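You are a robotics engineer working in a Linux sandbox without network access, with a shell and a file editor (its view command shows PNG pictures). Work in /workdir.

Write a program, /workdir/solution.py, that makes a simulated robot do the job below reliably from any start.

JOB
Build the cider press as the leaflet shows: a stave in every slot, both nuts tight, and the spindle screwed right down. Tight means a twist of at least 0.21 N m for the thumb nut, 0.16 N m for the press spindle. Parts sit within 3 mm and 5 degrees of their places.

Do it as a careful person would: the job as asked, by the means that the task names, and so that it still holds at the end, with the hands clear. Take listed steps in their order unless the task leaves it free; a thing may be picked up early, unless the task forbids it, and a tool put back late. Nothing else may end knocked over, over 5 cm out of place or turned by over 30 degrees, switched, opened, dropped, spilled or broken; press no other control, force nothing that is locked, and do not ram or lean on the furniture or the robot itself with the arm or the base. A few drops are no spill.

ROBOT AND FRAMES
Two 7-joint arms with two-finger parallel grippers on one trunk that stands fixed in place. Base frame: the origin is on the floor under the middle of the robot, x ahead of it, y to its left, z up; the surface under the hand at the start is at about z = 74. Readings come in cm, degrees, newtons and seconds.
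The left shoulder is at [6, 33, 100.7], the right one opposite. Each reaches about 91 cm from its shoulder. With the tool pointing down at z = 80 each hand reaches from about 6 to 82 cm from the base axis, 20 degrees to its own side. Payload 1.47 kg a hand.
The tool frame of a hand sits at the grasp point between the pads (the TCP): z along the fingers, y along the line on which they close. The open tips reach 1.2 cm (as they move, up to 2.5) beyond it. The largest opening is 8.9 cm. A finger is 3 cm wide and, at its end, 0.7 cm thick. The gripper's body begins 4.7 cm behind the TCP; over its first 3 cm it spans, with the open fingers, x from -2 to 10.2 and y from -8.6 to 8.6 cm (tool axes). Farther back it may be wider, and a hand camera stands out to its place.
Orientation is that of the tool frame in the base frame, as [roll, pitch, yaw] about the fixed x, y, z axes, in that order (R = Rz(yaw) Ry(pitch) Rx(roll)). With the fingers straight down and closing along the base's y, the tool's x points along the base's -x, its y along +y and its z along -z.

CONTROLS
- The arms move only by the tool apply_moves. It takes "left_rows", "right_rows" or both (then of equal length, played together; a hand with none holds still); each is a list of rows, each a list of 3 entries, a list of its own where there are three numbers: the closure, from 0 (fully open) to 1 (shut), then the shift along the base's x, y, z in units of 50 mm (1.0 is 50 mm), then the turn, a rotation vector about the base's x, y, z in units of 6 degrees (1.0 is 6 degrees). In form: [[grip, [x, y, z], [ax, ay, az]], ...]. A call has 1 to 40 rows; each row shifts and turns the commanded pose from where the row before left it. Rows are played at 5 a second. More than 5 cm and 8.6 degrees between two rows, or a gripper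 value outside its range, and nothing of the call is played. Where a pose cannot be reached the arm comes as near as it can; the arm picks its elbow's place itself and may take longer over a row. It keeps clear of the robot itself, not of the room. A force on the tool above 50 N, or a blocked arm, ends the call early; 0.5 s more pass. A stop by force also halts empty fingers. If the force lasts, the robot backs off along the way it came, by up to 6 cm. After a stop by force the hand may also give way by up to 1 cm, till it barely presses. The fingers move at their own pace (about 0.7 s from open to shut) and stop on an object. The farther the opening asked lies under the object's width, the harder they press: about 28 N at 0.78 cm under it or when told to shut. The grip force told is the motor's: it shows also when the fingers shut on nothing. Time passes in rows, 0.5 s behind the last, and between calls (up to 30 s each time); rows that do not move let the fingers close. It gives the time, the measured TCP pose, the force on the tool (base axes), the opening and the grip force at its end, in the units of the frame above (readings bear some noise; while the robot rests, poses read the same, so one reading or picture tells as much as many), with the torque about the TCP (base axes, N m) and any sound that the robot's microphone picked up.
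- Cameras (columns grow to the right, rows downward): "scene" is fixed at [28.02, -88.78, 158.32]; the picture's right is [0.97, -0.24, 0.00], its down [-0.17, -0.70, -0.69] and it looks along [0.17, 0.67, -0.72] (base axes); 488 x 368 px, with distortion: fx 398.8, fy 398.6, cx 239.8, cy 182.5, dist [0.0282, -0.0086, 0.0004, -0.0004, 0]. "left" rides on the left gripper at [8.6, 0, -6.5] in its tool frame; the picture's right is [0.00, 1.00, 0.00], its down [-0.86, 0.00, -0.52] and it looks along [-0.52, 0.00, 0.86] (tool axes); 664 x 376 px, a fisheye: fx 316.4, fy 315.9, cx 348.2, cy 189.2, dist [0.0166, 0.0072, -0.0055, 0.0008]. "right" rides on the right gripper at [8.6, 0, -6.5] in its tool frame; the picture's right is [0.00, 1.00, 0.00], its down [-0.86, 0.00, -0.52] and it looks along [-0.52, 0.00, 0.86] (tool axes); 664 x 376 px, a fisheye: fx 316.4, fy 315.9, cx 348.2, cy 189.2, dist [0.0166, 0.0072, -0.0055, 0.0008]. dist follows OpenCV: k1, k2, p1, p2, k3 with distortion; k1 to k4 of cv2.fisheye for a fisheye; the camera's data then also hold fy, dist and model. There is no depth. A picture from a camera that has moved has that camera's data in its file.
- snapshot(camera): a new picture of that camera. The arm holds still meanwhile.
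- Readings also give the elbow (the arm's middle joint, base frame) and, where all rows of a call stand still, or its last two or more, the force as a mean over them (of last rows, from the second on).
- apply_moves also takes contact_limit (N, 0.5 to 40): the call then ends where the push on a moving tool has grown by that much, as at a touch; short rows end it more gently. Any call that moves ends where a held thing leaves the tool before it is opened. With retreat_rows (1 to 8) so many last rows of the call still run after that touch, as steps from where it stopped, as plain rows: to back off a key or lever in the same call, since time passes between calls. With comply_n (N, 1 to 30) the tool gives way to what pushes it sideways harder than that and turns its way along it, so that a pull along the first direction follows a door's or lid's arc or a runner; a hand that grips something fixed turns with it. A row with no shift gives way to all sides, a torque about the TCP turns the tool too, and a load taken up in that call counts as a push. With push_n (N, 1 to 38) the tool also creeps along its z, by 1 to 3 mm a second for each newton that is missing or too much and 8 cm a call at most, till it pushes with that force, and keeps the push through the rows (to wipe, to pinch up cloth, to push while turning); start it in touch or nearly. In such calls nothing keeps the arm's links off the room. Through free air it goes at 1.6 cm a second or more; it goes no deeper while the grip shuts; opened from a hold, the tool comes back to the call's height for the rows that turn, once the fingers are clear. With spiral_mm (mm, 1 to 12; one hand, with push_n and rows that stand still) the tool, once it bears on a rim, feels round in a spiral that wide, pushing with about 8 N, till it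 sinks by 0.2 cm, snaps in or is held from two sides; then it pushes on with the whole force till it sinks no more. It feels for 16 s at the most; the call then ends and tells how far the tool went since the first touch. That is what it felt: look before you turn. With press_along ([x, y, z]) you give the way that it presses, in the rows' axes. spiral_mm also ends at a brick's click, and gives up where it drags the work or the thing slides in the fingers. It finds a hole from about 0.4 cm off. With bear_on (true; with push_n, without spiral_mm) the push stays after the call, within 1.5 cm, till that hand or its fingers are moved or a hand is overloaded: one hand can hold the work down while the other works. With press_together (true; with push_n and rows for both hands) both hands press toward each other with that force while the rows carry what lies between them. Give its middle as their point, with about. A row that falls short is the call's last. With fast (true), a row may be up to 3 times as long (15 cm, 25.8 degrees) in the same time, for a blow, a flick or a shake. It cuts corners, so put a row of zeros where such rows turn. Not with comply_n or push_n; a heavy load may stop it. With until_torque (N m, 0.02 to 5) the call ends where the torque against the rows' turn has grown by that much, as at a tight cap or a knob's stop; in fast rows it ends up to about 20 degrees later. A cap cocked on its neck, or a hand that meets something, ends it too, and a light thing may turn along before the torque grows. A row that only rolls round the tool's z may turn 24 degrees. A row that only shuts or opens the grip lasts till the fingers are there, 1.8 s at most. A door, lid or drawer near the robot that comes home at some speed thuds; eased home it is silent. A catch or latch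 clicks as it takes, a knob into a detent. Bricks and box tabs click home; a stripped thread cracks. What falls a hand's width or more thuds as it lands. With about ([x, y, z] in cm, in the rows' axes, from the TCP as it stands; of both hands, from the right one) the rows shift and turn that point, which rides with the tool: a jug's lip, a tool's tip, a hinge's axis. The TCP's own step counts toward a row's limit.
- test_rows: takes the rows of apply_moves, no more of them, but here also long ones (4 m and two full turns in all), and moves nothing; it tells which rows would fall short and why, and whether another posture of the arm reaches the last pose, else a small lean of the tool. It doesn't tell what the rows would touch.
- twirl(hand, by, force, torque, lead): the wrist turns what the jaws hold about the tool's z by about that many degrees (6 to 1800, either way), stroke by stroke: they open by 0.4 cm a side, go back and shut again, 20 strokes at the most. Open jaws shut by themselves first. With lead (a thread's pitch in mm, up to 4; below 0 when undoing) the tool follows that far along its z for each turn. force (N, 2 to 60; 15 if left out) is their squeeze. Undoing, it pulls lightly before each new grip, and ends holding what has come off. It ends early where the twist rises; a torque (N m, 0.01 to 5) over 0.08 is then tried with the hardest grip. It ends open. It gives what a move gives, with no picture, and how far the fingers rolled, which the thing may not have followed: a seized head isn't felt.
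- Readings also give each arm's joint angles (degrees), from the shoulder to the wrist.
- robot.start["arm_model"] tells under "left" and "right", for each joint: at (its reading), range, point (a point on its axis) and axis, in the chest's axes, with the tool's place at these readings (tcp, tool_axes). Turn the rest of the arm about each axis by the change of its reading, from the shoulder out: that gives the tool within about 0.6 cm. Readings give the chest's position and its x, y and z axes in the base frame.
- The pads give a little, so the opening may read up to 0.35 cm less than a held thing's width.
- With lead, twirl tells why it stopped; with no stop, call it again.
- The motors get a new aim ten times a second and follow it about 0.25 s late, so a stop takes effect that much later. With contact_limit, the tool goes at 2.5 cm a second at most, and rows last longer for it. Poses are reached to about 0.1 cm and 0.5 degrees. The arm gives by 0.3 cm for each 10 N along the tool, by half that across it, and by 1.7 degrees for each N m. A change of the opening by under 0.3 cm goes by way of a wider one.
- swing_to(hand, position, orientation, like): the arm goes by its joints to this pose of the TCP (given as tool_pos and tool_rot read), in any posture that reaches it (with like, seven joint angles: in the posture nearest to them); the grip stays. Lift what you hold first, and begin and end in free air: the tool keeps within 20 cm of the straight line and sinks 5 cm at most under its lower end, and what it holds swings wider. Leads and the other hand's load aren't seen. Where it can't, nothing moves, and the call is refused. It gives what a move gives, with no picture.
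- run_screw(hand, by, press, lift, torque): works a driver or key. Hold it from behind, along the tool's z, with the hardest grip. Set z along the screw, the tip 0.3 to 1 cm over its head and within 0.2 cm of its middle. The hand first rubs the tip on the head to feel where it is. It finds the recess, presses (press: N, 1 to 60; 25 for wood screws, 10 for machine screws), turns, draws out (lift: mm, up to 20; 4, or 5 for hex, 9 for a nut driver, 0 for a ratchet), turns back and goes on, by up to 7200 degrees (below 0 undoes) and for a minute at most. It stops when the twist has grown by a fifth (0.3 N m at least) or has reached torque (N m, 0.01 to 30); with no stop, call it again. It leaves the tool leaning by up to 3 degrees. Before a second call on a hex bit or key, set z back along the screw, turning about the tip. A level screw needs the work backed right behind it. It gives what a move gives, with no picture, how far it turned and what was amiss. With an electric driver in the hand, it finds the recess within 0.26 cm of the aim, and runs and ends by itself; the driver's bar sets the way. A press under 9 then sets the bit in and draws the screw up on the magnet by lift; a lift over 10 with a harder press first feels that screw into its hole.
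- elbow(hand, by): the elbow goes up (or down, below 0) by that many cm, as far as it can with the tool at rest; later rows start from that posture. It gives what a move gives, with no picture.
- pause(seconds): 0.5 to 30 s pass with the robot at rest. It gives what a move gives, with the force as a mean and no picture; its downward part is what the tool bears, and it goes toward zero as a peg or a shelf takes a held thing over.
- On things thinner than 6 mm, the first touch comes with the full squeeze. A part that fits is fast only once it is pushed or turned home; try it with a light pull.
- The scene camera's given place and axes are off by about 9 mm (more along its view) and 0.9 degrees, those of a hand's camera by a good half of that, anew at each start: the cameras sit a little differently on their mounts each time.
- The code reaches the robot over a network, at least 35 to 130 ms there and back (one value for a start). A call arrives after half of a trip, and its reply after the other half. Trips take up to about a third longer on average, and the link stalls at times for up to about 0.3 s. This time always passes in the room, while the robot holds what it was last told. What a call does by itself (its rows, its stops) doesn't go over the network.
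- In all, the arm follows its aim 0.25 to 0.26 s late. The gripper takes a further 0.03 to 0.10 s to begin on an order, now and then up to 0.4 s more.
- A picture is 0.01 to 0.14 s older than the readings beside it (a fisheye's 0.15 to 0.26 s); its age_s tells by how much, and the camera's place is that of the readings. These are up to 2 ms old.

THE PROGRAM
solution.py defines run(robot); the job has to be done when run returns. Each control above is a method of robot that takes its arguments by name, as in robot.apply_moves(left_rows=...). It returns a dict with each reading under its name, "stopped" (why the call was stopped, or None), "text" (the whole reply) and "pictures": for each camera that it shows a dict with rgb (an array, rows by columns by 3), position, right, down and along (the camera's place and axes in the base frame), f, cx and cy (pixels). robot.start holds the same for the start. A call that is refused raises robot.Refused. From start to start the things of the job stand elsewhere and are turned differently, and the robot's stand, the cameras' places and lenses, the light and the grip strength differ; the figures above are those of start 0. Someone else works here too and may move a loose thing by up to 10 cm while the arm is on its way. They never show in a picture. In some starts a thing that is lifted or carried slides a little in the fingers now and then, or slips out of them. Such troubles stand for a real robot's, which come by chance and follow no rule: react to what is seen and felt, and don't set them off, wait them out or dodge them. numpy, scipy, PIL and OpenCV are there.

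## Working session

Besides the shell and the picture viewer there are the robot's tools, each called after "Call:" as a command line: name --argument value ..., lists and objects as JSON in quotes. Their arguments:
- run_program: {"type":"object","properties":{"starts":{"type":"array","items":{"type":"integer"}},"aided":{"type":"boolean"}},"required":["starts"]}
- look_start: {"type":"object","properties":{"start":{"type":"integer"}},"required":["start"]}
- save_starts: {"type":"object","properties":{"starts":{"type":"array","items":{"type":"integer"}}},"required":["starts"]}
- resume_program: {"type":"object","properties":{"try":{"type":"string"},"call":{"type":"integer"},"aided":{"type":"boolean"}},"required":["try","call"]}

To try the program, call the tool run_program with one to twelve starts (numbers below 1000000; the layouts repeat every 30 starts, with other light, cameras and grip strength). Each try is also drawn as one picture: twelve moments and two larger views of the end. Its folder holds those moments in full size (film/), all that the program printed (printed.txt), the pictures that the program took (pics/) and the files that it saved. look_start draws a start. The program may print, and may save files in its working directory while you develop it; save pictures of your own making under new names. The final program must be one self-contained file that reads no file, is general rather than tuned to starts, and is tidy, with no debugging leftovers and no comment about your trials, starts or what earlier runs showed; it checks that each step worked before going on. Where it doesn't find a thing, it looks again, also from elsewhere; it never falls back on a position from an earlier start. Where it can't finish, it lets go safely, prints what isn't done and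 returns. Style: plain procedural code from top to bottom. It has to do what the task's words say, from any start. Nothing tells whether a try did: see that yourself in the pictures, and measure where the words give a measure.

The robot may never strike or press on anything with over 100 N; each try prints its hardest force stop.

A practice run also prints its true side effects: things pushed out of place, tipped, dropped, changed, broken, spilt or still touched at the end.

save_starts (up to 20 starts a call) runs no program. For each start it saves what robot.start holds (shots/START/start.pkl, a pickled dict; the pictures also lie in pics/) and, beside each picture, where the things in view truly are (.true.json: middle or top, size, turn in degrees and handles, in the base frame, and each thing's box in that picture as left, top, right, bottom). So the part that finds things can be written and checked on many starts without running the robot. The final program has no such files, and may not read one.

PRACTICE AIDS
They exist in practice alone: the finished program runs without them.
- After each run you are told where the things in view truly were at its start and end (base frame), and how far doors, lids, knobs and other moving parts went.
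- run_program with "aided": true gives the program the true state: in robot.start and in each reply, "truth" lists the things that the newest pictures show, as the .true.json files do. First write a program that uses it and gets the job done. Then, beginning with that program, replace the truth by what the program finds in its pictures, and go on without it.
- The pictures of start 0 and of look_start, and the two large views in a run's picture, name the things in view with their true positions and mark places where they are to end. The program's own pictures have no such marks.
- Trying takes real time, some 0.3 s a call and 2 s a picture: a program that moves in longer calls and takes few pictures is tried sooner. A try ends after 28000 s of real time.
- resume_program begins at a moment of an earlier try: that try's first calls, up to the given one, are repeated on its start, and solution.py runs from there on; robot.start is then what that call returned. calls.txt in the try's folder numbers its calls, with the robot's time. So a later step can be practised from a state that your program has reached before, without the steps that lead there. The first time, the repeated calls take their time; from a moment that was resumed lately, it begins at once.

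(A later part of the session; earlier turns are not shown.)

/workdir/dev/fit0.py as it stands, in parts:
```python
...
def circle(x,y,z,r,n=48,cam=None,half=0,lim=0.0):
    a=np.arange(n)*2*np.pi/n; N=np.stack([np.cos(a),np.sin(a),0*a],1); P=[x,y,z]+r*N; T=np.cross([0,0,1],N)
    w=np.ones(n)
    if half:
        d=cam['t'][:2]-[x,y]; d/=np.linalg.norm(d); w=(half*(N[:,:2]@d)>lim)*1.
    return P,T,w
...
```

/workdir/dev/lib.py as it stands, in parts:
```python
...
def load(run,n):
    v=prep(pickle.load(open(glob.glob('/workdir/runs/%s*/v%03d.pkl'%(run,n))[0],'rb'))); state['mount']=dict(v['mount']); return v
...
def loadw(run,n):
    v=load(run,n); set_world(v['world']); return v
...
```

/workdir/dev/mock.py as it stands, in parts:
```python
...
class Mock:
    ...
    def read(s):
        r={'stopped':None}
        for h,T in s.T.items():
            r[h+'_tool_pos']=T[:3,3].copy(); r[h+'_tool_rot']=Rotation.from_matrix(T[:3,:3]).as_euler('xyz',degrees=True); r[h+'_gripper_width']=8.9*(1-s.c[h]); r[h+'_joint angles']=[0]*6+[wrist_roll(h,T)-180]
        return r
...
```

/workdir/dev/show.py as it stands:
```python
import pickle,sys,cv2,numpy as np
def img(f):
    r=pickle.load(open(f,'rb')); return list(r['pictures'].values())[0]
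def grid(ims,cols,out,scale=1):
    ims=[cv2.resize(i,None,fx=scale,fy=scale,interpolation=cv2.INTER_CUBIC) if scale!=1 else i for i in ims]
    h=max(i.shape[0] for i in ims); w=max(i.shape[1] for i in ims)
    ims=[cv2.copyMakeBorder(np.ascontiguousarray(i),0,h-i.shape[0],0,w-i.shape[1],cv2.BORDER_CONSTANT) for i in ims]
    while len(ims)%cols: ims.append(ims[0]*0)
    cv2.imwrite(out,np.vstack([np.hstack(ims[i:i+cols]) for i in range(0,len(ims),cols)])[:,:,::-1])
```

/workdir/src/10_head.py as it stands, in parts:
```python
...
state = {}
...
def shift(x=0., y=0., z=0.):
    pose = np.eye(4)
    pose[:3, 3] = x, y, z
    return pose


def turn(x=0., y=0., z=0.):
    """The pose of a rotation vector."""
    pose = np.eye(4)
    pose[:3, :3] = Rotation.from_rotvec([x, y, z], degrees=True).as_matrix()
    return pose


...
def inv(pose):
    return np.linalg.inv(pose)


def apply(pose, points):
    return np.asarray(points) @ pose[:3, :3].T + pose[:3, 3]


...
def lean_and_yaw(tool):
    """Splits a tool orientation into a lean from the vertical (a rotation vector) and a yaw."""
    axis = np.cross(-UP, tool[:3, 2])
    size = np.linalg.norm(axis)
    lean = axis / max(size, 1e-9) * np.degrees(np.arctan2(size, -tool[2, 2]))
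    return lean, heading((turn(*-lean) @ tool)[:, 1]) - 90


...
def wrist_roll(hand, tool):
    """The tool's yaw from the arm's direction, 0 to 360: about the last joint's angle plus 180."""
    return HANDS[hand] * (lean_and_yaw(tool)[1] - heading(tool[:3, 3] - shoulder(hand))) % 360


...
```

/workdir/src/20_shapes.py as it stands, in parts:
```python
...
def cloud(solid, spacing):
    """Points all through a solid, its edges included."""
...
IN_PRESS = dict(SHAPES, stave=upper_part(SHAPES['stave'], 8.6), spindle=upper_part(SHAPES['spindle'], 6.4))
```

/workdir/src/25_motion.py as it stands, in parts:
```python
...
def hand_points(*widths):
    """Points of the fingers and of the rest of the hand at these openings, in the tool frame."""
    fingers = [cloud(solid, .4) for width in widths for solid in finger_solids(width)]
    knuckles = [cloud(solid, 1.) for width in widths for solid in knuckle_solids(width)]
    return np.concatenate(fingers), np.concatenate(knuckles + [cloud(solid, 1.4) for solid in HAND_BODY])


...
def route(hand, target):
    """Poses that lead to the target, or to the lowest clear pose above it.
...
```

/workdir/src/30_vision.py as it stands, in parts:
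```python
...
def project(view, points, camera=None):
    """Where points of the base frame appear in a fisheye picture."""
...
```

View /workdir/view/a.png

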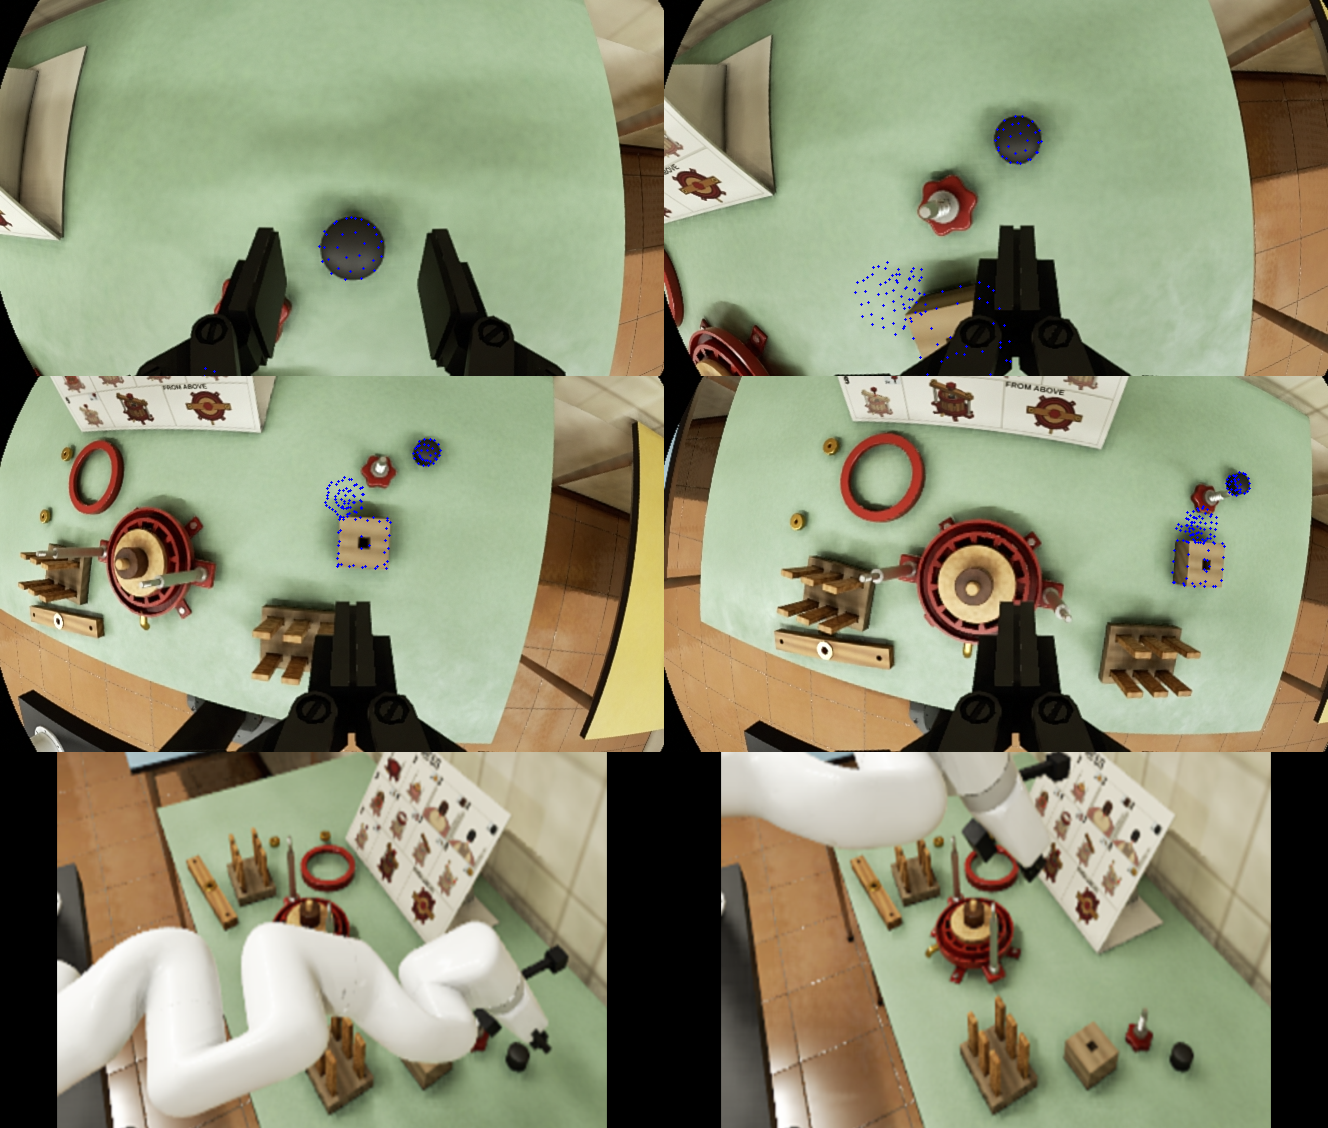

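```bash
cd /workdir && cat > /tmp/a.py <<'E'
exec(open('/workdir/dev/lib.py').read())
v2=load('028_start170',25)
v=loadw('028_start170',24)
sp=[t for t in state['things'] if t['kind']=='spindle'][0]
T=v['tool']; h='right'
state['now']={h+'_tool_pos':T[:3,3],h+'_tool_rot':Rotation.from_matrix(T[:3,:3]).as_euler('xyz',degrees=True),h+'_gripper_width':5.35,h+'_joint angles':[0]*6+[wrist_roll(h,T)-180]}
state['held']={}
P=route(h,v2['tool'])
K=apply(sp['pose'],cloud(sp['model']['solids'][2],.4))
H=np.concatenate(hand_points(5.35))
from scipy.spatial import cKDTree
for p in P:
    d,i=cKDTree(K).query(apply(p,H)); j=d.argmin()
    print(p[:3,3].round(1), lean_and_yaw(p)[0].round(0), round(lean_and_yaw(p)[1]), 'dist',d.min().round(2),'at hand',H[j].round(1),'spindle top in tool',apply(inv(p),apply(sp['pose'],[0,0,7.7])).round(1))
E
python3 /tmp/a.py; grep -n "" runs/028_start170/log.txt | sed -n 139,146p | cut -c1-200;  grep -v -e candidate runs/025_start140/log.txt | grep -A8 "PLAN thrust" | cut -c1-200
```

```text
[63.5 -5.  88.5] [-1.  0.  0.] -150 dist 25.22 at hand [-0.8  7.8 -3.8] spindle top in tool [-2.6 33.2  7. ]
[64.7 -7.3 88.6] [-0. -2.  0.] -152 dist 23.09 at hand [-0.8  7.8 -3.8] spindle top in tool [-1.9 30.6  7.5]
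[66.  -9.5 88.6] [-0. -4.  0.] -153 dist 20.99 at hand [-0.8  7.8 -3.8] spindle top in tool [-1.4 28.   7.9]
[ 67.3 -11.7  88.6] [-0. -6.  0.] -155 dist 18.98 at hand [-0.8  7.8 -3.8] spindle top in tool [-1.1 25.4  8.1]
[ 68.6 -13.9  86.8] [-0. -8.  0.] -157 dist 15.94 at hand [-0.8  7.8 -3.8] spindle top in tool [-0.7 22.9  6.4]
[ 69.9 -16.1  86.8] [ -0. -10.   0.] -158 dist 14.05 at hand [-0.8  7.8 -3.8] spindle top in tool [-0.6 20.3  6.5]
[ 71.1 -18.3  86.8] [ -0. -12.   0.] -160 dist 12.11 at hand [-0.8  4.   1.2] spindle top in tool [-0.6 17.7  6.4]
[ 72.4 -20.5  86.8] [ -0. -14.   0.] -162 dist 9.77 at hand [-1.1  4.   1.2] spindle top in tool [-0.8 15.1  6.3]
[ 73.7 -22.7  85.8] [ -0. -16.   0.] -163 dist 7.1 at hand [-1.1  4.   1.2] spindle top in tool [-0.9 12.7  5.2]
[ 75.  -24.9  85.8] [ -0. -18.   0.] -165 dist 4.82 at hand [-1.5  3.4  2.2] spindle top in tool [-1.3 10.2  4.9]
[ 76.2 -27.1  85.8] [ -0. -19.   0.] -167 dist 2.68 at hand [-1.5  3.4  2.2] spindle top in tool [-1.8  7.8  4.5]
[ 77.5 -29.4  85.8] [ -0. -21.   0.] -168 dist 1.79 at hand [-1.5  2.7  2.2] spindle top in tool [-2.4  5.4  4. ]
[ 78.8 -31.6  85.8] [ -0. -23.   0.] -170 dist 1.75 at hand [-1.5  2.7  2.2] spindle top in tool [-3.2  3.1  3.4]
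[ 80.1 -33.8  85.8] [ -0. -25.   0.] -171 dist 1.71 at hand [-1.5  2.7  2.2] spindle top in tool [-4.   0.8  2.8]
[ 81.4 -36.   85.8] [ -0. -27.   0.] -173 dist 1.53 at hand [-1.5 -2.7  2.2] spindle top in tool [-4.9 -1.4  2. ]
[ 82.6 -38.2  85.8] [ -0. -29.   0.] -175 dist 2.14 at hand [-1.5 -3.4  2.2] spindle top in tool [-6.  -3.6  1.2]
[ 83.9 -40.4  85.2] [ -0. -31.   0.] -176 dist 3.18 at hand [-1.5 -4.   1.2] spindle top in tool [-6.7 -5.7 -0.2]
[ 85.2 -42.6  84.8] [ -0. -33.   0.] -178 dist 4.84 at hand [-1.5 -4.  -0.2] spindle top in tool [-7.7 -7.7 -1.5]
[ 86.5 -44.8  84.8] [ -0. -35.   0.] -180 dist 6.45 at hand [-2.3 -5.2 -4.7] spindle top in tool [-8.8 -9.7 -2.6]
[ 87.1 -45.9  84.7] [ -0. -36.   0.] -181 dist 7.11 at hand [-2.3 -5.2 -4.7] spindle top in tool [ -9.4 -10.7  -3.1]
[ 87.1 -45.9  84.6] [ -0. -36.   0.] -181 dist 7.04 at hand [-2.3 -5.2 -4.7] spindle top in tool [ -9.3 -10.7  -3.2]
139:[112 229s] picture 24
140:[112 229s] check spacer 0.77 [-0.08  0.01  0.    0.    0.    0.  ]
141:[112 229s] PLAN thrust block right 4.5 3.75 1.6 lead 1.7 leans [36, 36] [  63.55   -5.01   83.25   -0.     -0.   -179.99]
142:[116 238s] joints right [-16.2, 60.8, 11.0, 59.9, -4.0, 24.2, -10.2]
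143:[117 238s] picture 25
144:[117 238s]   candidate 1.0 [ 88.15 -45.97  74.     0.     0.    -0.5 ]
145:[117 238s]   candidate 1.0 [ 88.15 -45.97  74.     0.     0.    -0.5 ]
146:[117 238s] sight thrust block 0.09 [ 88.15 -45.97  74.     0.     0.    -0.5 ]
[109 231s] PLAN thrust block right 4.5 3.75 1.6 lead 1.7 leans [36, 36] [  63.58   -5.09   83.25   -0.     -0.   -179.99]
[114 240s] picture 25
[114 240s] sight thrust block 0.07 [ 88.17 -45.99  74.     0.     0.    -0.5 ]
[117 246s] picture 26
[117 246s] sight thrust block 0.03 [ 88.14 -45.98  74.     0.     0.    -0.5 ]
[117 246s] grip error [-0.05  0.06  0.06  0.32  0.2  -0.23]
[118 247s] gripped 3.78 27.8 [-0.4, -0.7, 1.0]
[126 261s]    ease 0 [-0.06 -0.08  0.01] [-0.08  0.   -0.27]
[127 265s] stopped 
```

```bash
cd /workdir && python3 - <<'E'
import cv2,numpy as np
ims=[cv2.resize(cv2.imread('/workdir/runs/028_start170/film/%s.png'%f)[120:368,200:488],None,fx=2.3,fy=2.3,interpolation=cv2.INTER_CUBIC) for f in ('07_203s','08_238s')]
cv2.imwrite('view/a.png',np.hstack(ims)); print(cv2.imread('/workdir/runs/028_start170/film/07_203s.png').shape)
E
```

```text
(400, 640, 3)
```

View /workdir/view/a.png

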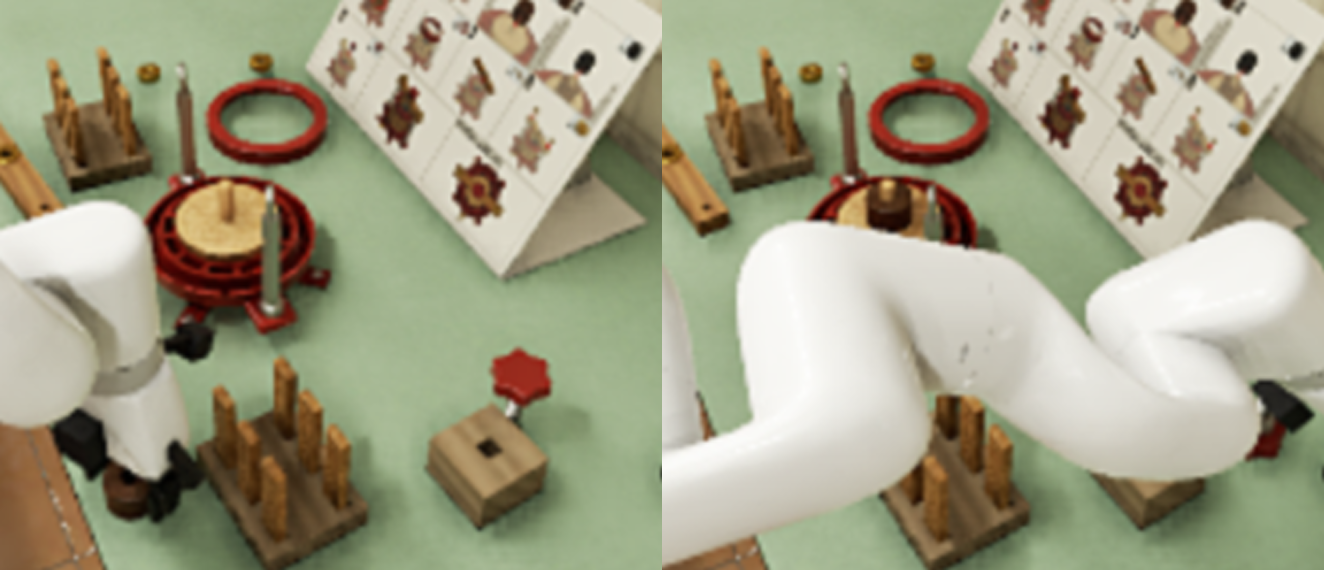

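```bash
cd /workdir && grep -v -e candidate -e joints -e "park" runs/028_start172/log.txt | grep -n -A200 "MISHAP" | grep -v -e "stopped $" -e "grip error" | cut -c1-200 | head -130
```

```text
126:[238 485s] MISHAP the stave has slipped out of the fingers
127-[243 493s] picture 42
128-[246 499s] picture 43
129-[249 503s] picture 44
130-[252 508s] picture 45
131-[255 513s] picture 46
132-[255 513s] hunt scores [0.27 0.27 0.26 0.26 0.26]
133-[255 513s]    evidence [(72, -0.2), (73, 0.2), (106, -0.1), (73, 0.2), (97, -0.0), (77, 0.2), (48, -0.2), (107, 0.0), (74, -0.2), (99, 0.0), (-61, 1.0), (-126, 1.0)]
134-[255 513s] locate stave 0.85 [68.61  8.08 74.46] tilt 87.8
135-[255 513s] PLAN stave left 9.2 2.36 0.8 lead 0.0 leans [59, 55] [61.22 24.43 74.94 69.7  69.57 60.87]
137:[259 548s] MISHAP the fingers touched something on their way down to the stave
138-[268 566s] picture 47
139-[271 570s] picture 48
140-[274 574s] picture 49
141-[277 578s] picture 50
142-[281 583s] picture 51
143-[281 583s] hunt scores [0.53 0.52 0.51 0.5  0.49]
144-[281 583s]    evidence [(131, 0.0), (130, 0.0), (118, -0.0), (94, 0.0), (131, -0.0), (133, -0.0), (131, -0.0), (132, 0.0), (88, -0.0), (131, 0.0), (114, -0.0), (114, -0.0)]
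145-[281 583s] locate stave 0.77 [68.58  8.01 74.43] tilt 90.8
146-[281 583s] PLAN stave left 4.5 2.36 1.6 lead 0.0 leans [44, 45] [ 56.  24.  74.   0.   0. 140.]
148-[291 622s] gripped 2.38 28.4 [0.9, -0.2, 0.3]
149-[299 639s]    ease 0 [-0.   -0.01 -0.06] [-0.23  0.27  0.13]
151-[300 641s] slide -0.03 [-0.9, -0.8, 0.8] [-0.02, 0.03, -0.02]
152-[303 645s] picture 52
153-[303 645s] check stave 0.93 [-0.02 -0.08  0.    0.    0.   -0.  ]
154-[303 645s] PLAN stave left 2.5 1.0 1.6 lead 1.8 leans [10, 10] [ 66.5    0.18  77.     0.     0.   150.04]
155-[308 654s] picture 53
156-[308 654s] sight rack 0.02 [ 55.71  10.61  74.     0.     0.   -85.01]
157-[311 660s] picture 54
158-[311 660s] sight rack 0.03 [ 55.71  10.63  74.     0.     0.   -84.93]
160-[312 662s] gripped 1.0 28.2 [0.2, 0.6, -0.6]
161-[319 676s]    ease 0 [-0.02 -0.04 -0.04] [0.1  0.17 0.13]
163-[320 681s] slide -0.0 [-0.5, 0.0, 0.2] [0.0, 0.01, 0.04]
164-[323 684s] picture 55
165-[323 684s] check stave 0.81 [-0.01 -0.    0.    0.    0.   -0.43]
166-[323 684s] PLAN stave left 5.3 1.0 1.6 lead 1.8 leans [36, 36] [  63.51  -11.02   77.     -0.     -0.   -179.96]
167-[328 693s] picture 56
168-[328 693s] sight rack 0.09 [ 49.81 -26.19  74.     0.     0.    76.75]
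169-[331 698s] picture 57
170-[331 698s] sight rack 0.08 [ 49.79 -26.19  74.     0.     0.    77.19]
172-[332 700s] gripped 0.97 27.8 [-0.4, -0.6, 0.0]
173-[340 716s]    ease 0 [-0.03 -0.04 -0.01] [-0.24  0.   -0.13]
175-[341 718s] slide 1.52 [0.0, 0.4, 0.5] [-0.01, 0.03, -0.01]
176-[342 721s] pushed 0.09 [-0.1, -0.6, 1.1] None
178-[343 723s] slide 0.01 [-0.2, 0.8, 1.1] [0.01, -0.02, 0.01]
179-[346 726s] picture 58
180-[346 726s] check stave 1.0 [-0.02  0.03  0.    0.    0.   -0.66]
181-[346 726s] PLAN stave left 5.1 1.0 1.6 lead 1.8 leans [36, 36] [  63.5     0.98   77.     -0.     -0.   -179.96]
182-[351 735s] picture 59
183-[351 735s] sight rack 0.01 [ 55.72  10.63  74.     0.     0.   -84.96]
184-[354 740s] picture 60
185-[354 740s] sight rack 0.02 [ 55.71  10.63  74.     0.     0.   -85.03]
187-[355 742s] gripped 1.0 27.8 [-0.7, -0.1, -0.1]
188-[364 760s]    ease 0 [-0.   -0.04  0.  ] [-0.08 -0.   -0.03]
190-[365 762s] slide 1.57 [-1.3, 0.0, -0.9] [0.05, 0.02, -0.03]
192-[366 764s] pushed 1.59 [-1.6, 0.7, 0.9] stopped in row 8 (left hand): the force on the tool changed by as much as was asked; the commanded pose now lies on the row's line, as far along as the tool
193-[368 765s] picture 61
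194-[368 765s] slid -0.15 0.28
195-[373 771s]    ease 0 [-0.02 -0.12  0.07] [-0.16 -0.    0.01]
197-[374 775s] slide 0.06 [1.2, 0.1, 1.3] [0.03, -0.16, -0.03]
198-[377 779s] picture 62
199-[377 779s] check stave 0.86 [0.04 0.02 0.   0.   0.   0.17]
200-[377 779s] PLAN stave right 2.2 1.0 1.6 lead 1.8 leans [0, 0] [ 60.51 -10.21  77.     0.     0.   -29.96]
201-[385 796s] picture 63
202-[385 796s] sight rack 0.03 [ 49.82 -26.2   74.     0.     0.    77.22]
203-[388 801s] picture 64
204-[388 801s] sight rack 0.04 [ 49.83 -26.23  74.     0.     0.    77.14]
206-[389 803s] gripped 1.01 27.5 [0.0, 0.1, 0.6]
207-[397 821s]    ease 0 [ 0.01 -0.01  0.04] [-0.01 -0.22 -0.2 ]
209-[398 826s] slide 0.0 [-0.6, -0.5, -0.2] [0.0, 0.03, 0.01]
210-[401 830s] picture 65
211-[401 830s] check stave 0.91 [-0.06  0.03  0.    0.    0.    0.95]
212-[401 830s] PLAN stave left 2.1 1.0 1.6 lead 1.8 leans [0, 0] [60.5   0.18 77.    0.    0.   30.04]
213-[409 846s] picture 66
214-[409 846s] sight stave 0.18 [ 56.08  24.23  74.     0.     0.   139.78]
215-[412 851s] picture 67
216-[412 851s] sight stave 0.03 [ 56.08  24.21  74.     0.     0.   139.35]
218-[413 852s] gripped 0.98 28.4 [0.1, 0.0, 0.4]
219-[420 868s]    ease 0 [-0.03  0.01  0.06] [-0.    0.    0.11]
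221-[421 873s] slide 0.02 [1.1, 0.5, 0.9] [0.05, -0.03, 0.05]
222-[424 876s] picture 68
223-[424 876s] check stave 0.91 [-0.02  0.03  0.    0.    0.   -0.82]
224-[424 876s] PLAN stave right 2.0 1.0 1.6 lead 1.8 leans [0, 0] [ 58.31  -8.02  77.     0.     0.   -59.96]
225-[432 892s] picture 69
226-[432 892s] sight rack 0.06 [ 49.8 -26.2  74.    0.    0.   77. ]
227-[435 898s] picture 70
228-[435 898s] sight rack 0.03 [ 49.82 -26.2   74.     0.     0.    77.07]
230-[436 899s] gripped 1.04 27.9 [0.6, 0.0, -0.5]
231-[443 916s]    ease 0 [-0.04  0.03 -0.12] [ 0.17  0.1  -0.08]
233-[444 920s] slide 0.02 [0.1, 0.0, -0.1] [-0.01, 0.07, 0.02]
234-[447 924s] picture 71
235-[447 924s] check stave 0.78 [-0.06  0.02  0.    0.    0.    0.68]
236-[447 924s] PLAN stave right 2.2 1.0 1.6 lead 1.8 leans [10, 10] [  58.31   -2.02   77.     -0.     -0.   -119.96]
237-[451 930s] picture 72
238-[451 930s] sight rack 0.02 [ 49.81 -26.21  74.     0.     0.    77.08]
239-[454 936s] picture 73
240-[454 936s] sight rack 0.02 [ 49.82 -26.22  74.     0.     0.    77.11]
242-[455 938s] gripped 1.0 28.2 [0.0, -0.5, -0.6]
243:[457 942s] MISHAP the stave has slipped out of the fingers
244-[463 951s] picture 74
245-[466 955s] picture 75
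246-[469 959s] picture 76
247-[472 963s] picture 77
248-[475 967s] picture 78
249-[475 967s] hunt scores [0.18 0.18 0.18 0.18 0.18]
250-[475 967s]    evidence [(99, -1.0), (99, -1.0), (97, -1.0), (104, -1.0), (96, 1.0), (96, 1.0), (97, 1.0), (96, 1.0), (95, 1.0), (101, -1.0), (-138, 1.0), (-82, 1.0)]
251-[475 967s] locate stave 0.7 [ 45.84 -27.71  81.21] tilt 179.7
252-[475 967s] PLAN stave right 2.2 1.0 1.6 lead 1.8 leans [10, 10] [  58.31   -2.02   77.     -0.     -0.   -119.96]
254-[485 1000s] gripped 1.01 27.9 [0.2, -0.3, 0.7]
255-[494 1016s]    ease 0 [0.06 0.04 0.06] [-0.25 -0.22 -0.33]
257-[495 1019s] slide 1.52 [-0.7, -0.5, 0.6] [0.02, 0.0, 0.01]
258-[496 1022s] pushed 0.05 [-0.4, 1.1, -0.5] None
260-[497 1024s] slide 0.01 [0.1, -0.2, 0.2] [0.0, -0.02, -0.02]
261-[500 1027s] picture 79
262-[500 1027s] check stave 0.75 [-0.05  0.    0.    0.    0.    0.79]
263-[500 1027s] PLAN stave left 4.3 1.0 1.6 lead 1.8 leans [10, 10] [57.51 -5.02 77.    0.    0.   90.04]
264-[508 1044s] picture 80
265-[508 1044s] sight rack 0.05 [ 55.73  10.62  74.     0.     0.   -85.21]
266-[511 1050s] picture 81
267-[511 1050s] sight rack 0.03 [ 55.71  10.63  74.     0.     0.   -85.19]
269-[512 1052s] gripped 0.99 27.6 [1.0, 0.3, -0.7]
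270-[520 1066s]    ease 0 [0.02 0.02 0.01] [-0.1   0.   -0.33]
272-[521 1070s] slide -0.02 [0.0, 0.1, 0.0] [0.0, -0.09, -0.01]
273-[524 1074s] picture 82
274-[524 1074s] check stave 0.91 [-0.09  0.06  0.    0.    0.   -0.87]
275-[524 1074s] PLAN hoop left 0.9 1.81 1.6 lead 1.05 leans [0, 0] [ 63.51  -5.02  85.55   0.     0.   120.04]
276-[528 1082s] picture 83
277-[528 1082s] sight hoop 0.06 [52.88 37.44 74.    0.    0.   -0.5 ]
278-[531 1087s] picture 84
279-[531 1087s] sight hoop 0.01 [52.88 37.44 74.    0.    0.   -0.5 ]
```

View /workdir/runs/028_start172/film.png

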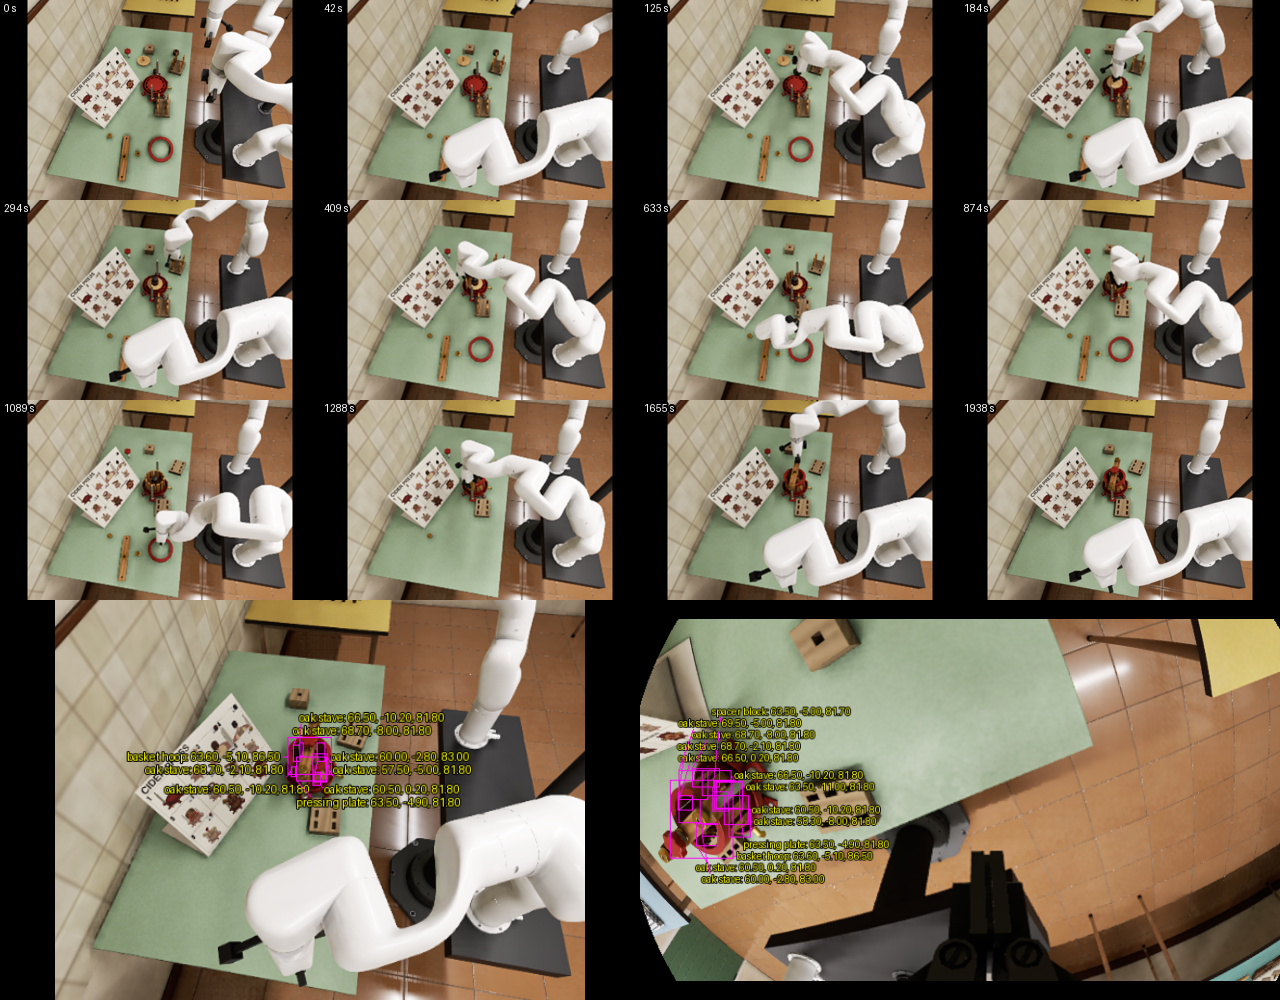

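```bash
cd /workdir && cat > /tmp/a.py <<'E'
exec(open('/workdir/dev/lib.py').read())
def crop(v,centre,size=170,sc=3):
    c=project(v,np.array(centre)); h=size//2
    m=np.clip(c,[h,h],[664-h,376-h]).astype(int)-h
    return cv2.resize(v['rgb'][m[1]:m[1]+size,m[0]:m[0]+size],None,fx=sc,fy=sc,interpolation=cv2.INTER_CUBIC),m
ims=[]
for n in (79,82,85,88):
    v=loadw('028_start172',n)
    im,m=crop(v,[59,-2,85],220,3)
    pose=shift(58.31,-2.02,77)@turn(z=-120)
    for p in project(v,apply(pose,IN_PRESS['stave']['edges'][:,0])): cv2.circle(im,tuple(np.round((p-m+.5)*3-.5).astype(int).tolist()),1,(0,0,255),-1)
    ims.append(im)
grid(ims,2,'view/a.png',1)
E
python3 /tmp/a.py; grep -v -e candidate -e joints -e "park" runs/028_start172/log.txt | grep -A32 "PLAN hoop" | cut -c1-200
```

```text
[524 1074s] PLAN hoop left 0.9 1.81 1.6 lead 1.05 leans [0, 0] [ 63.51  -5.02  85.55   0.     0.   120.04]
[528 1082s] picture 83
[528 1082s] sight hoop 0.06 [52.88 37.44 74.    0.    0.   -0.5 ]
[531 1087s] picture 84
[531 1087s] sight hoop 0.01 [52.88 37.44 74.    0.    0.   -0.5 ]
[531 1087s] grip error [ 0.12  0.08 -0.05  0.   -0.2  -0.1 ]
[532 1089s] gripped 1.81 27.9 [-1.0, -0.6, 1.5]
[538 1103s]    ease 0 [-0.02 -0.05 -0.04] [-0.1   0.17 -0.14]
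[539 1106s] stopped 
[539 1106s] slide -0.04 [0.3, 0.6, -1.8] [-0.06, 0.1, 0.04]
[542 1110s] picture 85
[542 1110s] check hoop 0.82 [-0.28  0.06  0.    0.    0.    0.  ]
[547 1118s] picture 86
[550 1122s] picture 87
[553 1126s] picture 88
[556 1130s] picture 89
[559 1133s] picture 90
[559 1133s] hunt scores [0.24 0.24 0.22 0.22 0.22]
[559 1133s]    evidence [(220, -1.0), (222, -1.0), (218, -1.0), (216, -1.0), (219, -1.0), (218, 1.0), (219, 1.0), (211, 1.0), (214, 1.0), (217, 1.0), (214, 1.0), (-116, 1.0)]
[559 1133s] locate hoop 0.85 [63.62 -5.27 86.52] tilt 0.3
[559 1133s] PLAN hoop left 1.0 1.81 1.6 lead 1.05 leans [0, 0] [ 63.51  -5.02  85.55   0.     0.   120.04]
[564 1158s] grip error [ 0.05  0.04  0.02  0.   -0.03 -0.07]
[565 1159s] gripped 1.74 28.1 [0.0, -1.3, -0.2]
[572 1169s]    ease 0 [ 0.03 -0.03 -0.1 ] [-0.07  0.19 -0.21]
[573 1173s] stopped 
[573 1173s] slide 0.06 [-1.0, -0.6, 0.2] [-0.11, 0.07, -0.02]
[576 1176s] picture 91
[576 1176s] check hoop 0.78 [-0.14  0.08  0.    0.    0.    0.  ]
[576 1176s] PLAN beam left 2.3 3.6 1.6 lead 3.6 leans [10, 10] [63.51 -5.02 89.    0.    0.   90.04]
[580 1186s] picture 92
[580 1186s] sight beam 0.05 [ 72.36  45.03  74.     0.     0.   -82.06]
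[583 1191s] picture 93
[583 1191s] sight beam 0.02 [ 72.37  45.02  74.     0.     0.   -82.11]
[583 1191s] grip error [ 0.12  0.13  0.12 -0.1  -0.1   0.21]
[584 1193s] gripped 3.61 28.0 [-0.1, -0.2, 2.4]
[590 1208s]    ease 0 [-0.    0.   -0.09] [-0.1   0.   -0.05]
[591 1214s] stopped 
[591 1214s] slide 0.72 [1.1, -0.4, 0.1] [0.06, 0.0, -0.01]
[594 1217s] picture 94
[594 1217s] check beam 0.92 [ 0.03  0.01  0.    0.    0.   -0.3 ]
[594 1217s] PLAN nut left 0.8 2.9 1.6 lead 0.6 leans [0, 0] [ 63.5    5.38  92.     0.     0.   150.04]
[598 1226s] picture 95
[598 1226s] sight nut 0.09 [65.23 42.08 74.    0.    0.   -0.5 ]
[601 1232s] picture 96
[601 1232s] sight nut 0.03 [65.23 42.05 74.    0.    0.   -0.5 ]
[601 1232s] grip error [ 0.03  0.15  0.1  -0.1  -0.1   0.  ]
[602 1234s] gripped 3.01 28.5 [0.2, 0.4, 0.1]
[608 1246s]    ease 0 [-0.01  0.02  0.15] [-0.01 -0.22  0.06]
[609 1249s] stopped 
[609 1249s] slide -0.05 [-1.0, 0.4, -0.6] [-0.01, 0.01, -0.01]
[612 1252s] picture 97
[612 1252s] check nut 0.84 [ 0.05  0.04  0.    0.    0.   -0.  ]
[616 1256s] picture 98
```

View /workdir/view/a.png

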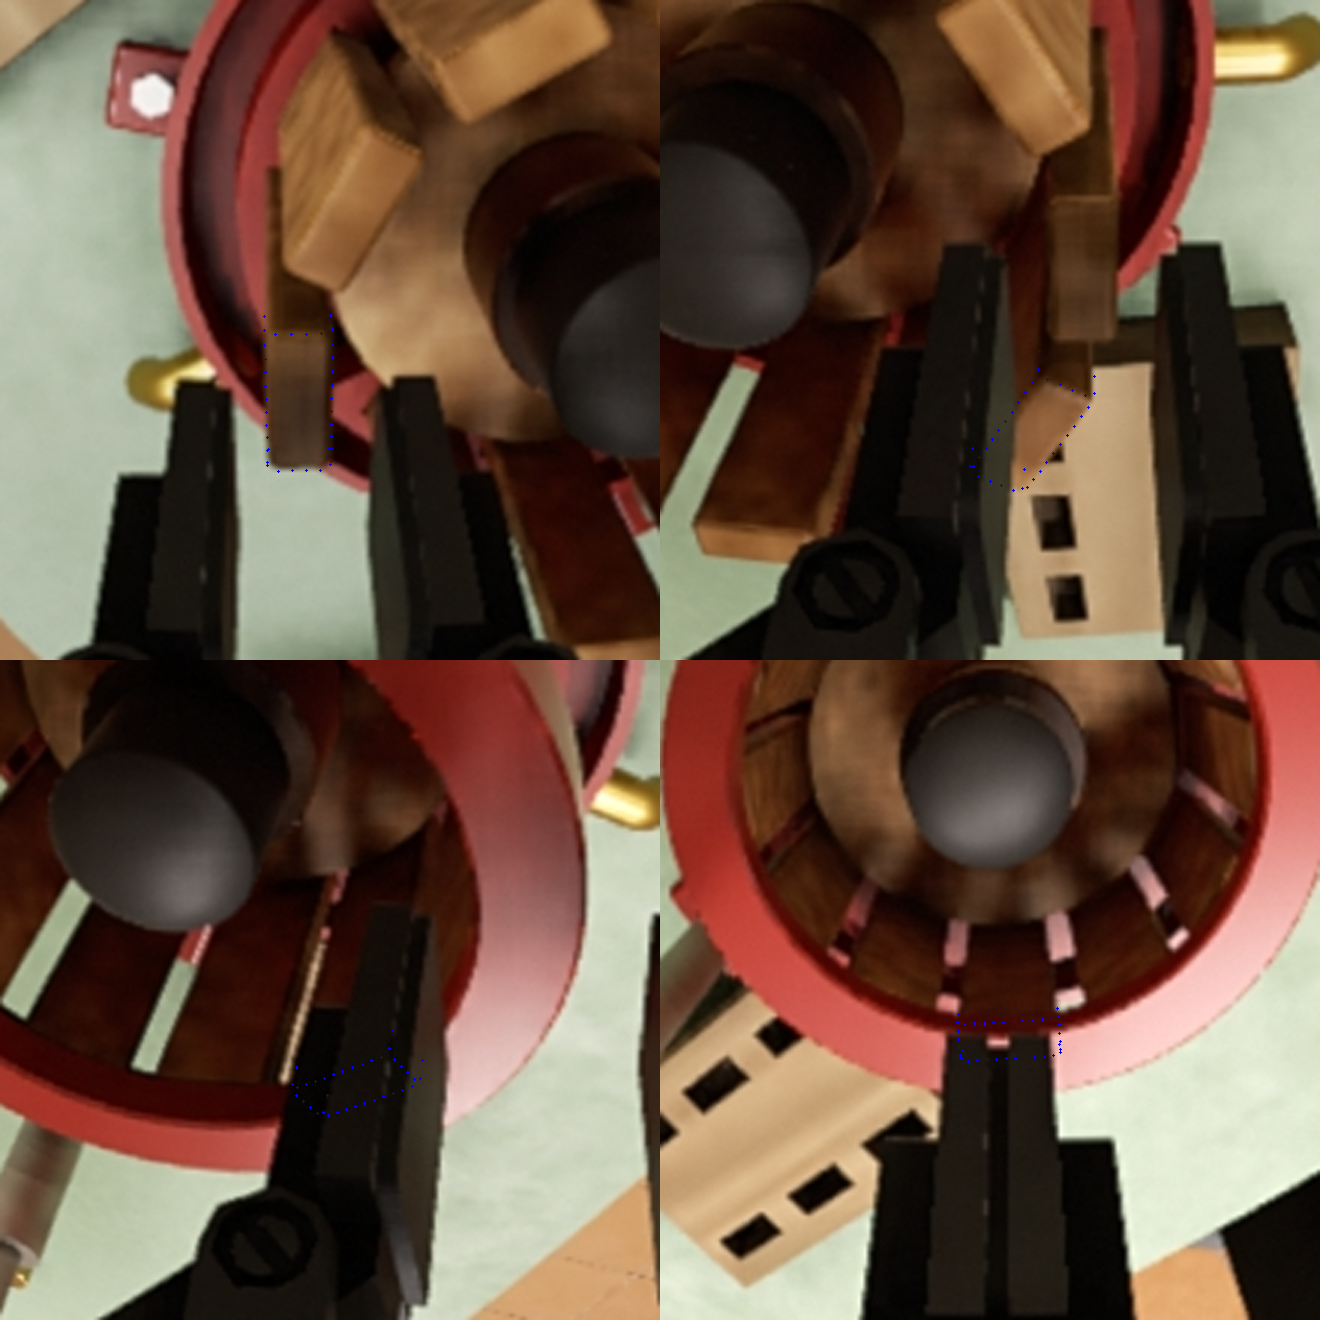

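```bash
cd /workdir && cat > /tmp/a.py <<'E'
exec(open('/workdir/dev/lib.py').read())
ims=[loadw('028_start172',n)['rgb'] for n in (90,91,94,97)]
grid(ims,2,'view/a.png',1)
E
python3 /tmp/a.py; for d in runs/024_start101 runs/025_start1* runs/028_start1*; do echo "$d $(grep -A14 'PLAN hoop' $d/log.txt | grep -e 'PLAN hoop' -e 'grip error' -e gripped -e ease -e slide -e 'check hoop' -e pushed | cut -d']' -f2- | tr -s ' ' | tr '\n' '|')"; grep 'check hoop' $d/log.txt | cut -d']' -f2-; done
```

```text
runs/024_start101  PLAN hoop left 0.6 1.81 1.6 lead 1.05 leans [0, 0] [ 53.49 4.99 85.55 0. 0. 150.08]| grip error [ 0.04 -0.11 0.04 -0.1 -0. -0.1 ]| gripped 1.72 27.8 [-0.4, -0.4, 1.1]| ease 0 [-0.02 0.01 -0.07] [-0.1 -0.17 -0.08]| slide 0.2 [-0.6, -0.1, -2.5] [0.08, -0.05, -0.04]|
 check hoop 0.69 [-0.04  0.02  0.    0.    0.   -0.  ]
runs/025_start123 
runs/025_start124  PLAN hoop left 0.9 1.81 1.6 lead 1.05 leans [0, 0] [ 58.51 -5.01 85.55 0. 0. 150. ]| grip error [ 0.09 -0.13 -0.09 -0.2 -0. -0. ]| gripped 1.84 27.7 [0.9, 0.6, 0.1]| ease 0 [0.1 0.11 0. ] [-0.24 -0.21 0.3 ]| slide -0.01 [0.0, 0.4, -1.2] [0.1, -0.07, 0.01]|
 check hoop 0.79 [-0.09 -0.04  0.    0.    0.    0.  ]
runs/025_start125  PLAN hoop right 0.6 1.81 1.6 lead 1.05 leans [0, 0] [ 53.5 -10. 85.55 -0. -0. -150.03]| grip error [ 0.02 0.05 -0.02 -0.2 -0.1 0.1 ]| gripped 1.84 27.9 [-0.8, -0.1, -0.2]| ease 0 [-0.02 0.04 -0.04] [-0.05 0.09 -0.07]| slide -0.02 [-0.5, 0.5, -1.2] [0.11, 0.05, -0.03]|
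 check hoop 0.74 [ 0.08 -0.16  0.    0.    0.   -0.  ]
runs/025_start127  PLAN hoop left 0.5 1.81 1.6 lead 1.05 leans [0, 0] [ 48.5 4.99 85.55 0. 0. 150.01]| grip error [-0.01 -0.02 -0.08 -0.3 0.1 0.2 ]| gripped 1.82 27.3 [0.3, -0.3, 0.2]| ease 0 [-0.05 -0.06 -0.03] [ 0.15 0.26 -0.31]| slide -0.02 [0.5, -0.4, -2.2] [0.14, -0.14, -0.06]|
 check hoop 0.75 [ 0.03 -0.01  0.    0.    0.    0.  ]
runs/025_start128 
runs/025_start130  PLAN hoop left 1.0 1.81 1.6 lead 1.05 leans [0, 0] [ 63.5 5. 85.55 0. 0. 150.02]| grip error [ 0.05 0.03 0.07 -0. -0. -0. ]| gripped 1.85 22.9 [0.5, -0.3, 0.4]| ease 0 [-0.05 -0.04 0.07] [ 0. -0. -0.02]| slide -0.04 [-0.4, -0.3, -2.4] [-0.12, 0.06, -0.01]|
 check hoop 0.74 [0.   0.07 0.   0.   0.   0.  ]
runs/025_start137  PLAN hoop right 0.5 1.81 1.6 lead 1.05 leans [0, 0] [ 53.5 -15. 85.55 -0. -0. -149.96]| grip error [-0. 0.03 -0.03 -0.2 0.1 -0. ]| gripped 1.76 27.3 [-0.7, 0.2, -0.4]| ease 0 [ 0.01 0.02 -0. ] [ 0.2 -0.35 0.16]| slide 0.13 [0.4, 0.3, -1.1] [0.13, 0.05, 0.01]|
 check hoop 0.82 [ 0.04 -0.1   0.    0.    0.    0.  ]
runs/025_start140 
runs/025_start142 
runs/025_start148  PLAN hoop left 0.6 1.81 1.6 lead 1.05 leans [0, 0] [ 58.51 0. 85.55 0. 0. 150.03]| grip error [-0.07 0.02 0.03 -0.2 -0.1 -0.2 ]| gripped 1.88 24.8 [0.3, 0.0, -0.5]| ease 0 [-0.01 0.02 0.01] [ 0. 0. -0.13]| slide -0.05 [0.4, -0.6, -1.9] [-0.08, 0.09, 0.01]|
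 check hoop 0.75 [-0.03  0.03  0.    0.    0.    0.  ]
runs/028_start153  PLAN hoop left 0.5 1.81 1.6 lead 1.05 leans [0, 0] [ 48.5 -10. 85.55 0. 0. 150.07]| grip error [ 0.13 0.02 0.02 0.1 0.1 -0.2 ]| gripped 1.78 27.7 [0.0, -1.0, 0.3]|
 check hoop 0.7 [-0.2   0.07  0.    0.    0.   -0.  ]
runs/028_start154  PLAN hoop left 0.9 1.81 1.6 lead 1.05 leans [0, 0] [ 58.5 -5.01 85.55 0. 0. 149.94]| grip error [ 0.05 -0. -0.02 0.1 -0.1 -0.2 ]| gripped 1.82 21.8 [0.1, 0.1, 0.4]|
 check hoop 0.79 [-0.13  0.    0.    0.    0.    0.  ]
runs/028_start156  PLAN hoop left 0.9 1.81 1.6 lead 1.05 leans [0, 0] [ 58.51 -0.01 85.55 0. 0. 150.05]| grip error [-0.01 0.09 0.06 -0.1 0.1 0.3 ]| gripped 1.73 27.7 [0.1, -0.5, 0.3]|
 check hoop 0.83 [-0.01 -0.05  0.    0.    0.    0.  ]
runs/028_start158  PLAN hoop left 0.5 1.81 1.6 lead 1.05 leans [0, 0] [ 63.5 -10.01 85.55 -0. -0. -150.03]| grip error [ 0.04 0.05 -0.05 -0.2 -0. -0. ]| gripped 1.83 23.9 [-0.2, 0.8, 0.0]|
 check hoop 0.81 [-0.05 -0.01  0.    0.    0.    0.  ]
runs/028_start159  PLAN hoop right 0.5 1.81 1.6 lead 1.05 leans [0, 0] [ 48.5 -0.01 85.55 -0. -0. -149.96]| grip error [ 0.04 0.01 -0.06 -0.3 -0.2 -0.1 ]| gripped 1.67 22.0 [-0.2, -0.1, 1.6]| ease 0 [-0.01 0. -0.03] [-0.05 0.09 -0.14]|
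 check hoop 0.81 [-0.02 -0.03  0.    0.    0.    0.  ]
runs/028_start162  PLAN hoop right 0.6 1.81 1.6 lead 1.05 leans [0, 0] [ 48.5 -10.01 85.55 -0. -0. -149.92]| grip error [ 0.04 -0.07 -0.03 -0.1 -0.2 0.1 ]| gripped 1.74 27.7 [0.0, -0.4, 0.3]| ease 0 [-0.02 -0.04 0.07] [-0.09 -0.05 -0.08]|
 check hoop 0.76 [-0.17  0.02  0.    0.    0.    0.  ]
runs/028_start163  PLAN hoop right 0.4 1.81 1.6 lead 1.05 leans [0, 0] [ 53.5 -15.02 85.55 -0. -0. -149.97]| grip error [-0. 0.1 0.02 0.3 -0. 0. ]| gripped 1.78 27.1 [0.5, 0.4, 1.5]| ease 0 [-0.04 0.01 -0.05] [-0.22 -0.01 0.07]|
 check hoop 0.8 [ 0.09  0.08  0.    0.    0.   -0.  ]
runs/028_start164 
runs/028_start165  PLAN hoop right 0.5 1.81 1.6 lead 1.05 leans [0, 0] [ 53.51 -15.01 85.55 -0. -0. -149.96]| grip error [ 0.04 0.03 0.05 -0. -0. -0.1 ]| gripped 1.8 28.1 [-0.3, -0.5, -0.8]| ease 0 [ 0.05 0.03 -0.04] [ 0.17 0.1 -0.14]|
 check hoop 0.7 [ 0.    0.02  0.    0.    0.   -0.  ]
runs/028_start166  PLAN hoop left 0.5 1.81 1.6 lead 1.05 leans [0, 0] [ 48.51 -0.01 85.55 0. 0. 150.01]| grip error [-0.06 0.02 -0.08 -0. -0. -0. ]| gripped 1.86 27.6 [-0.6, 0.9, 0.1]|
 check hoop 0.76 [-0.06 -0.03  0.    0.    0.    0.  ]
runs/028_start170 
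runs/028_start172  PLAN hoop left 0.9 1.81 1.6 lead 1.05 leans [0, 0] [ 63.51 -5.02 85.55 0. 0. 120.04]| grip error [ 0.12 0.08 -0.05 0. -0.2 -0.1 ]| gripped 1.81 27.9 [-1.0, -0.6, 1.5]| ease 0 [-0.02 -0.05 -0.04] [-0.1 0.17 -0.14]| PLAN hoop left 1.0 1.81 1.6 lead 1.05 leans [0, 0] [ 63.51 -5.02 85.55 0. 0. 120.04]| grip error [ 0.05 0.04 0.02 0. -0.03 -0.07]| gripped 1.74 28.1 [0.0, -1.3, -0.2]| ease 0 [ 0.03 -0.03 -0.1 ] [-0.07 0.19 -0.21]| slide 0.06 [-1.0, -0.6, 0.2] [-0.11, 0.07, -0.02]| check hoop 0.78 [-0.14 0.08 0. 0. 0. 0. ]|
 check hoop 0.82 [-0.28  0.06  0.    0.    0.    0.  ]
 check hoop 0.78 [-0.14  0.08  0.    0.    0.    0.  ]
```

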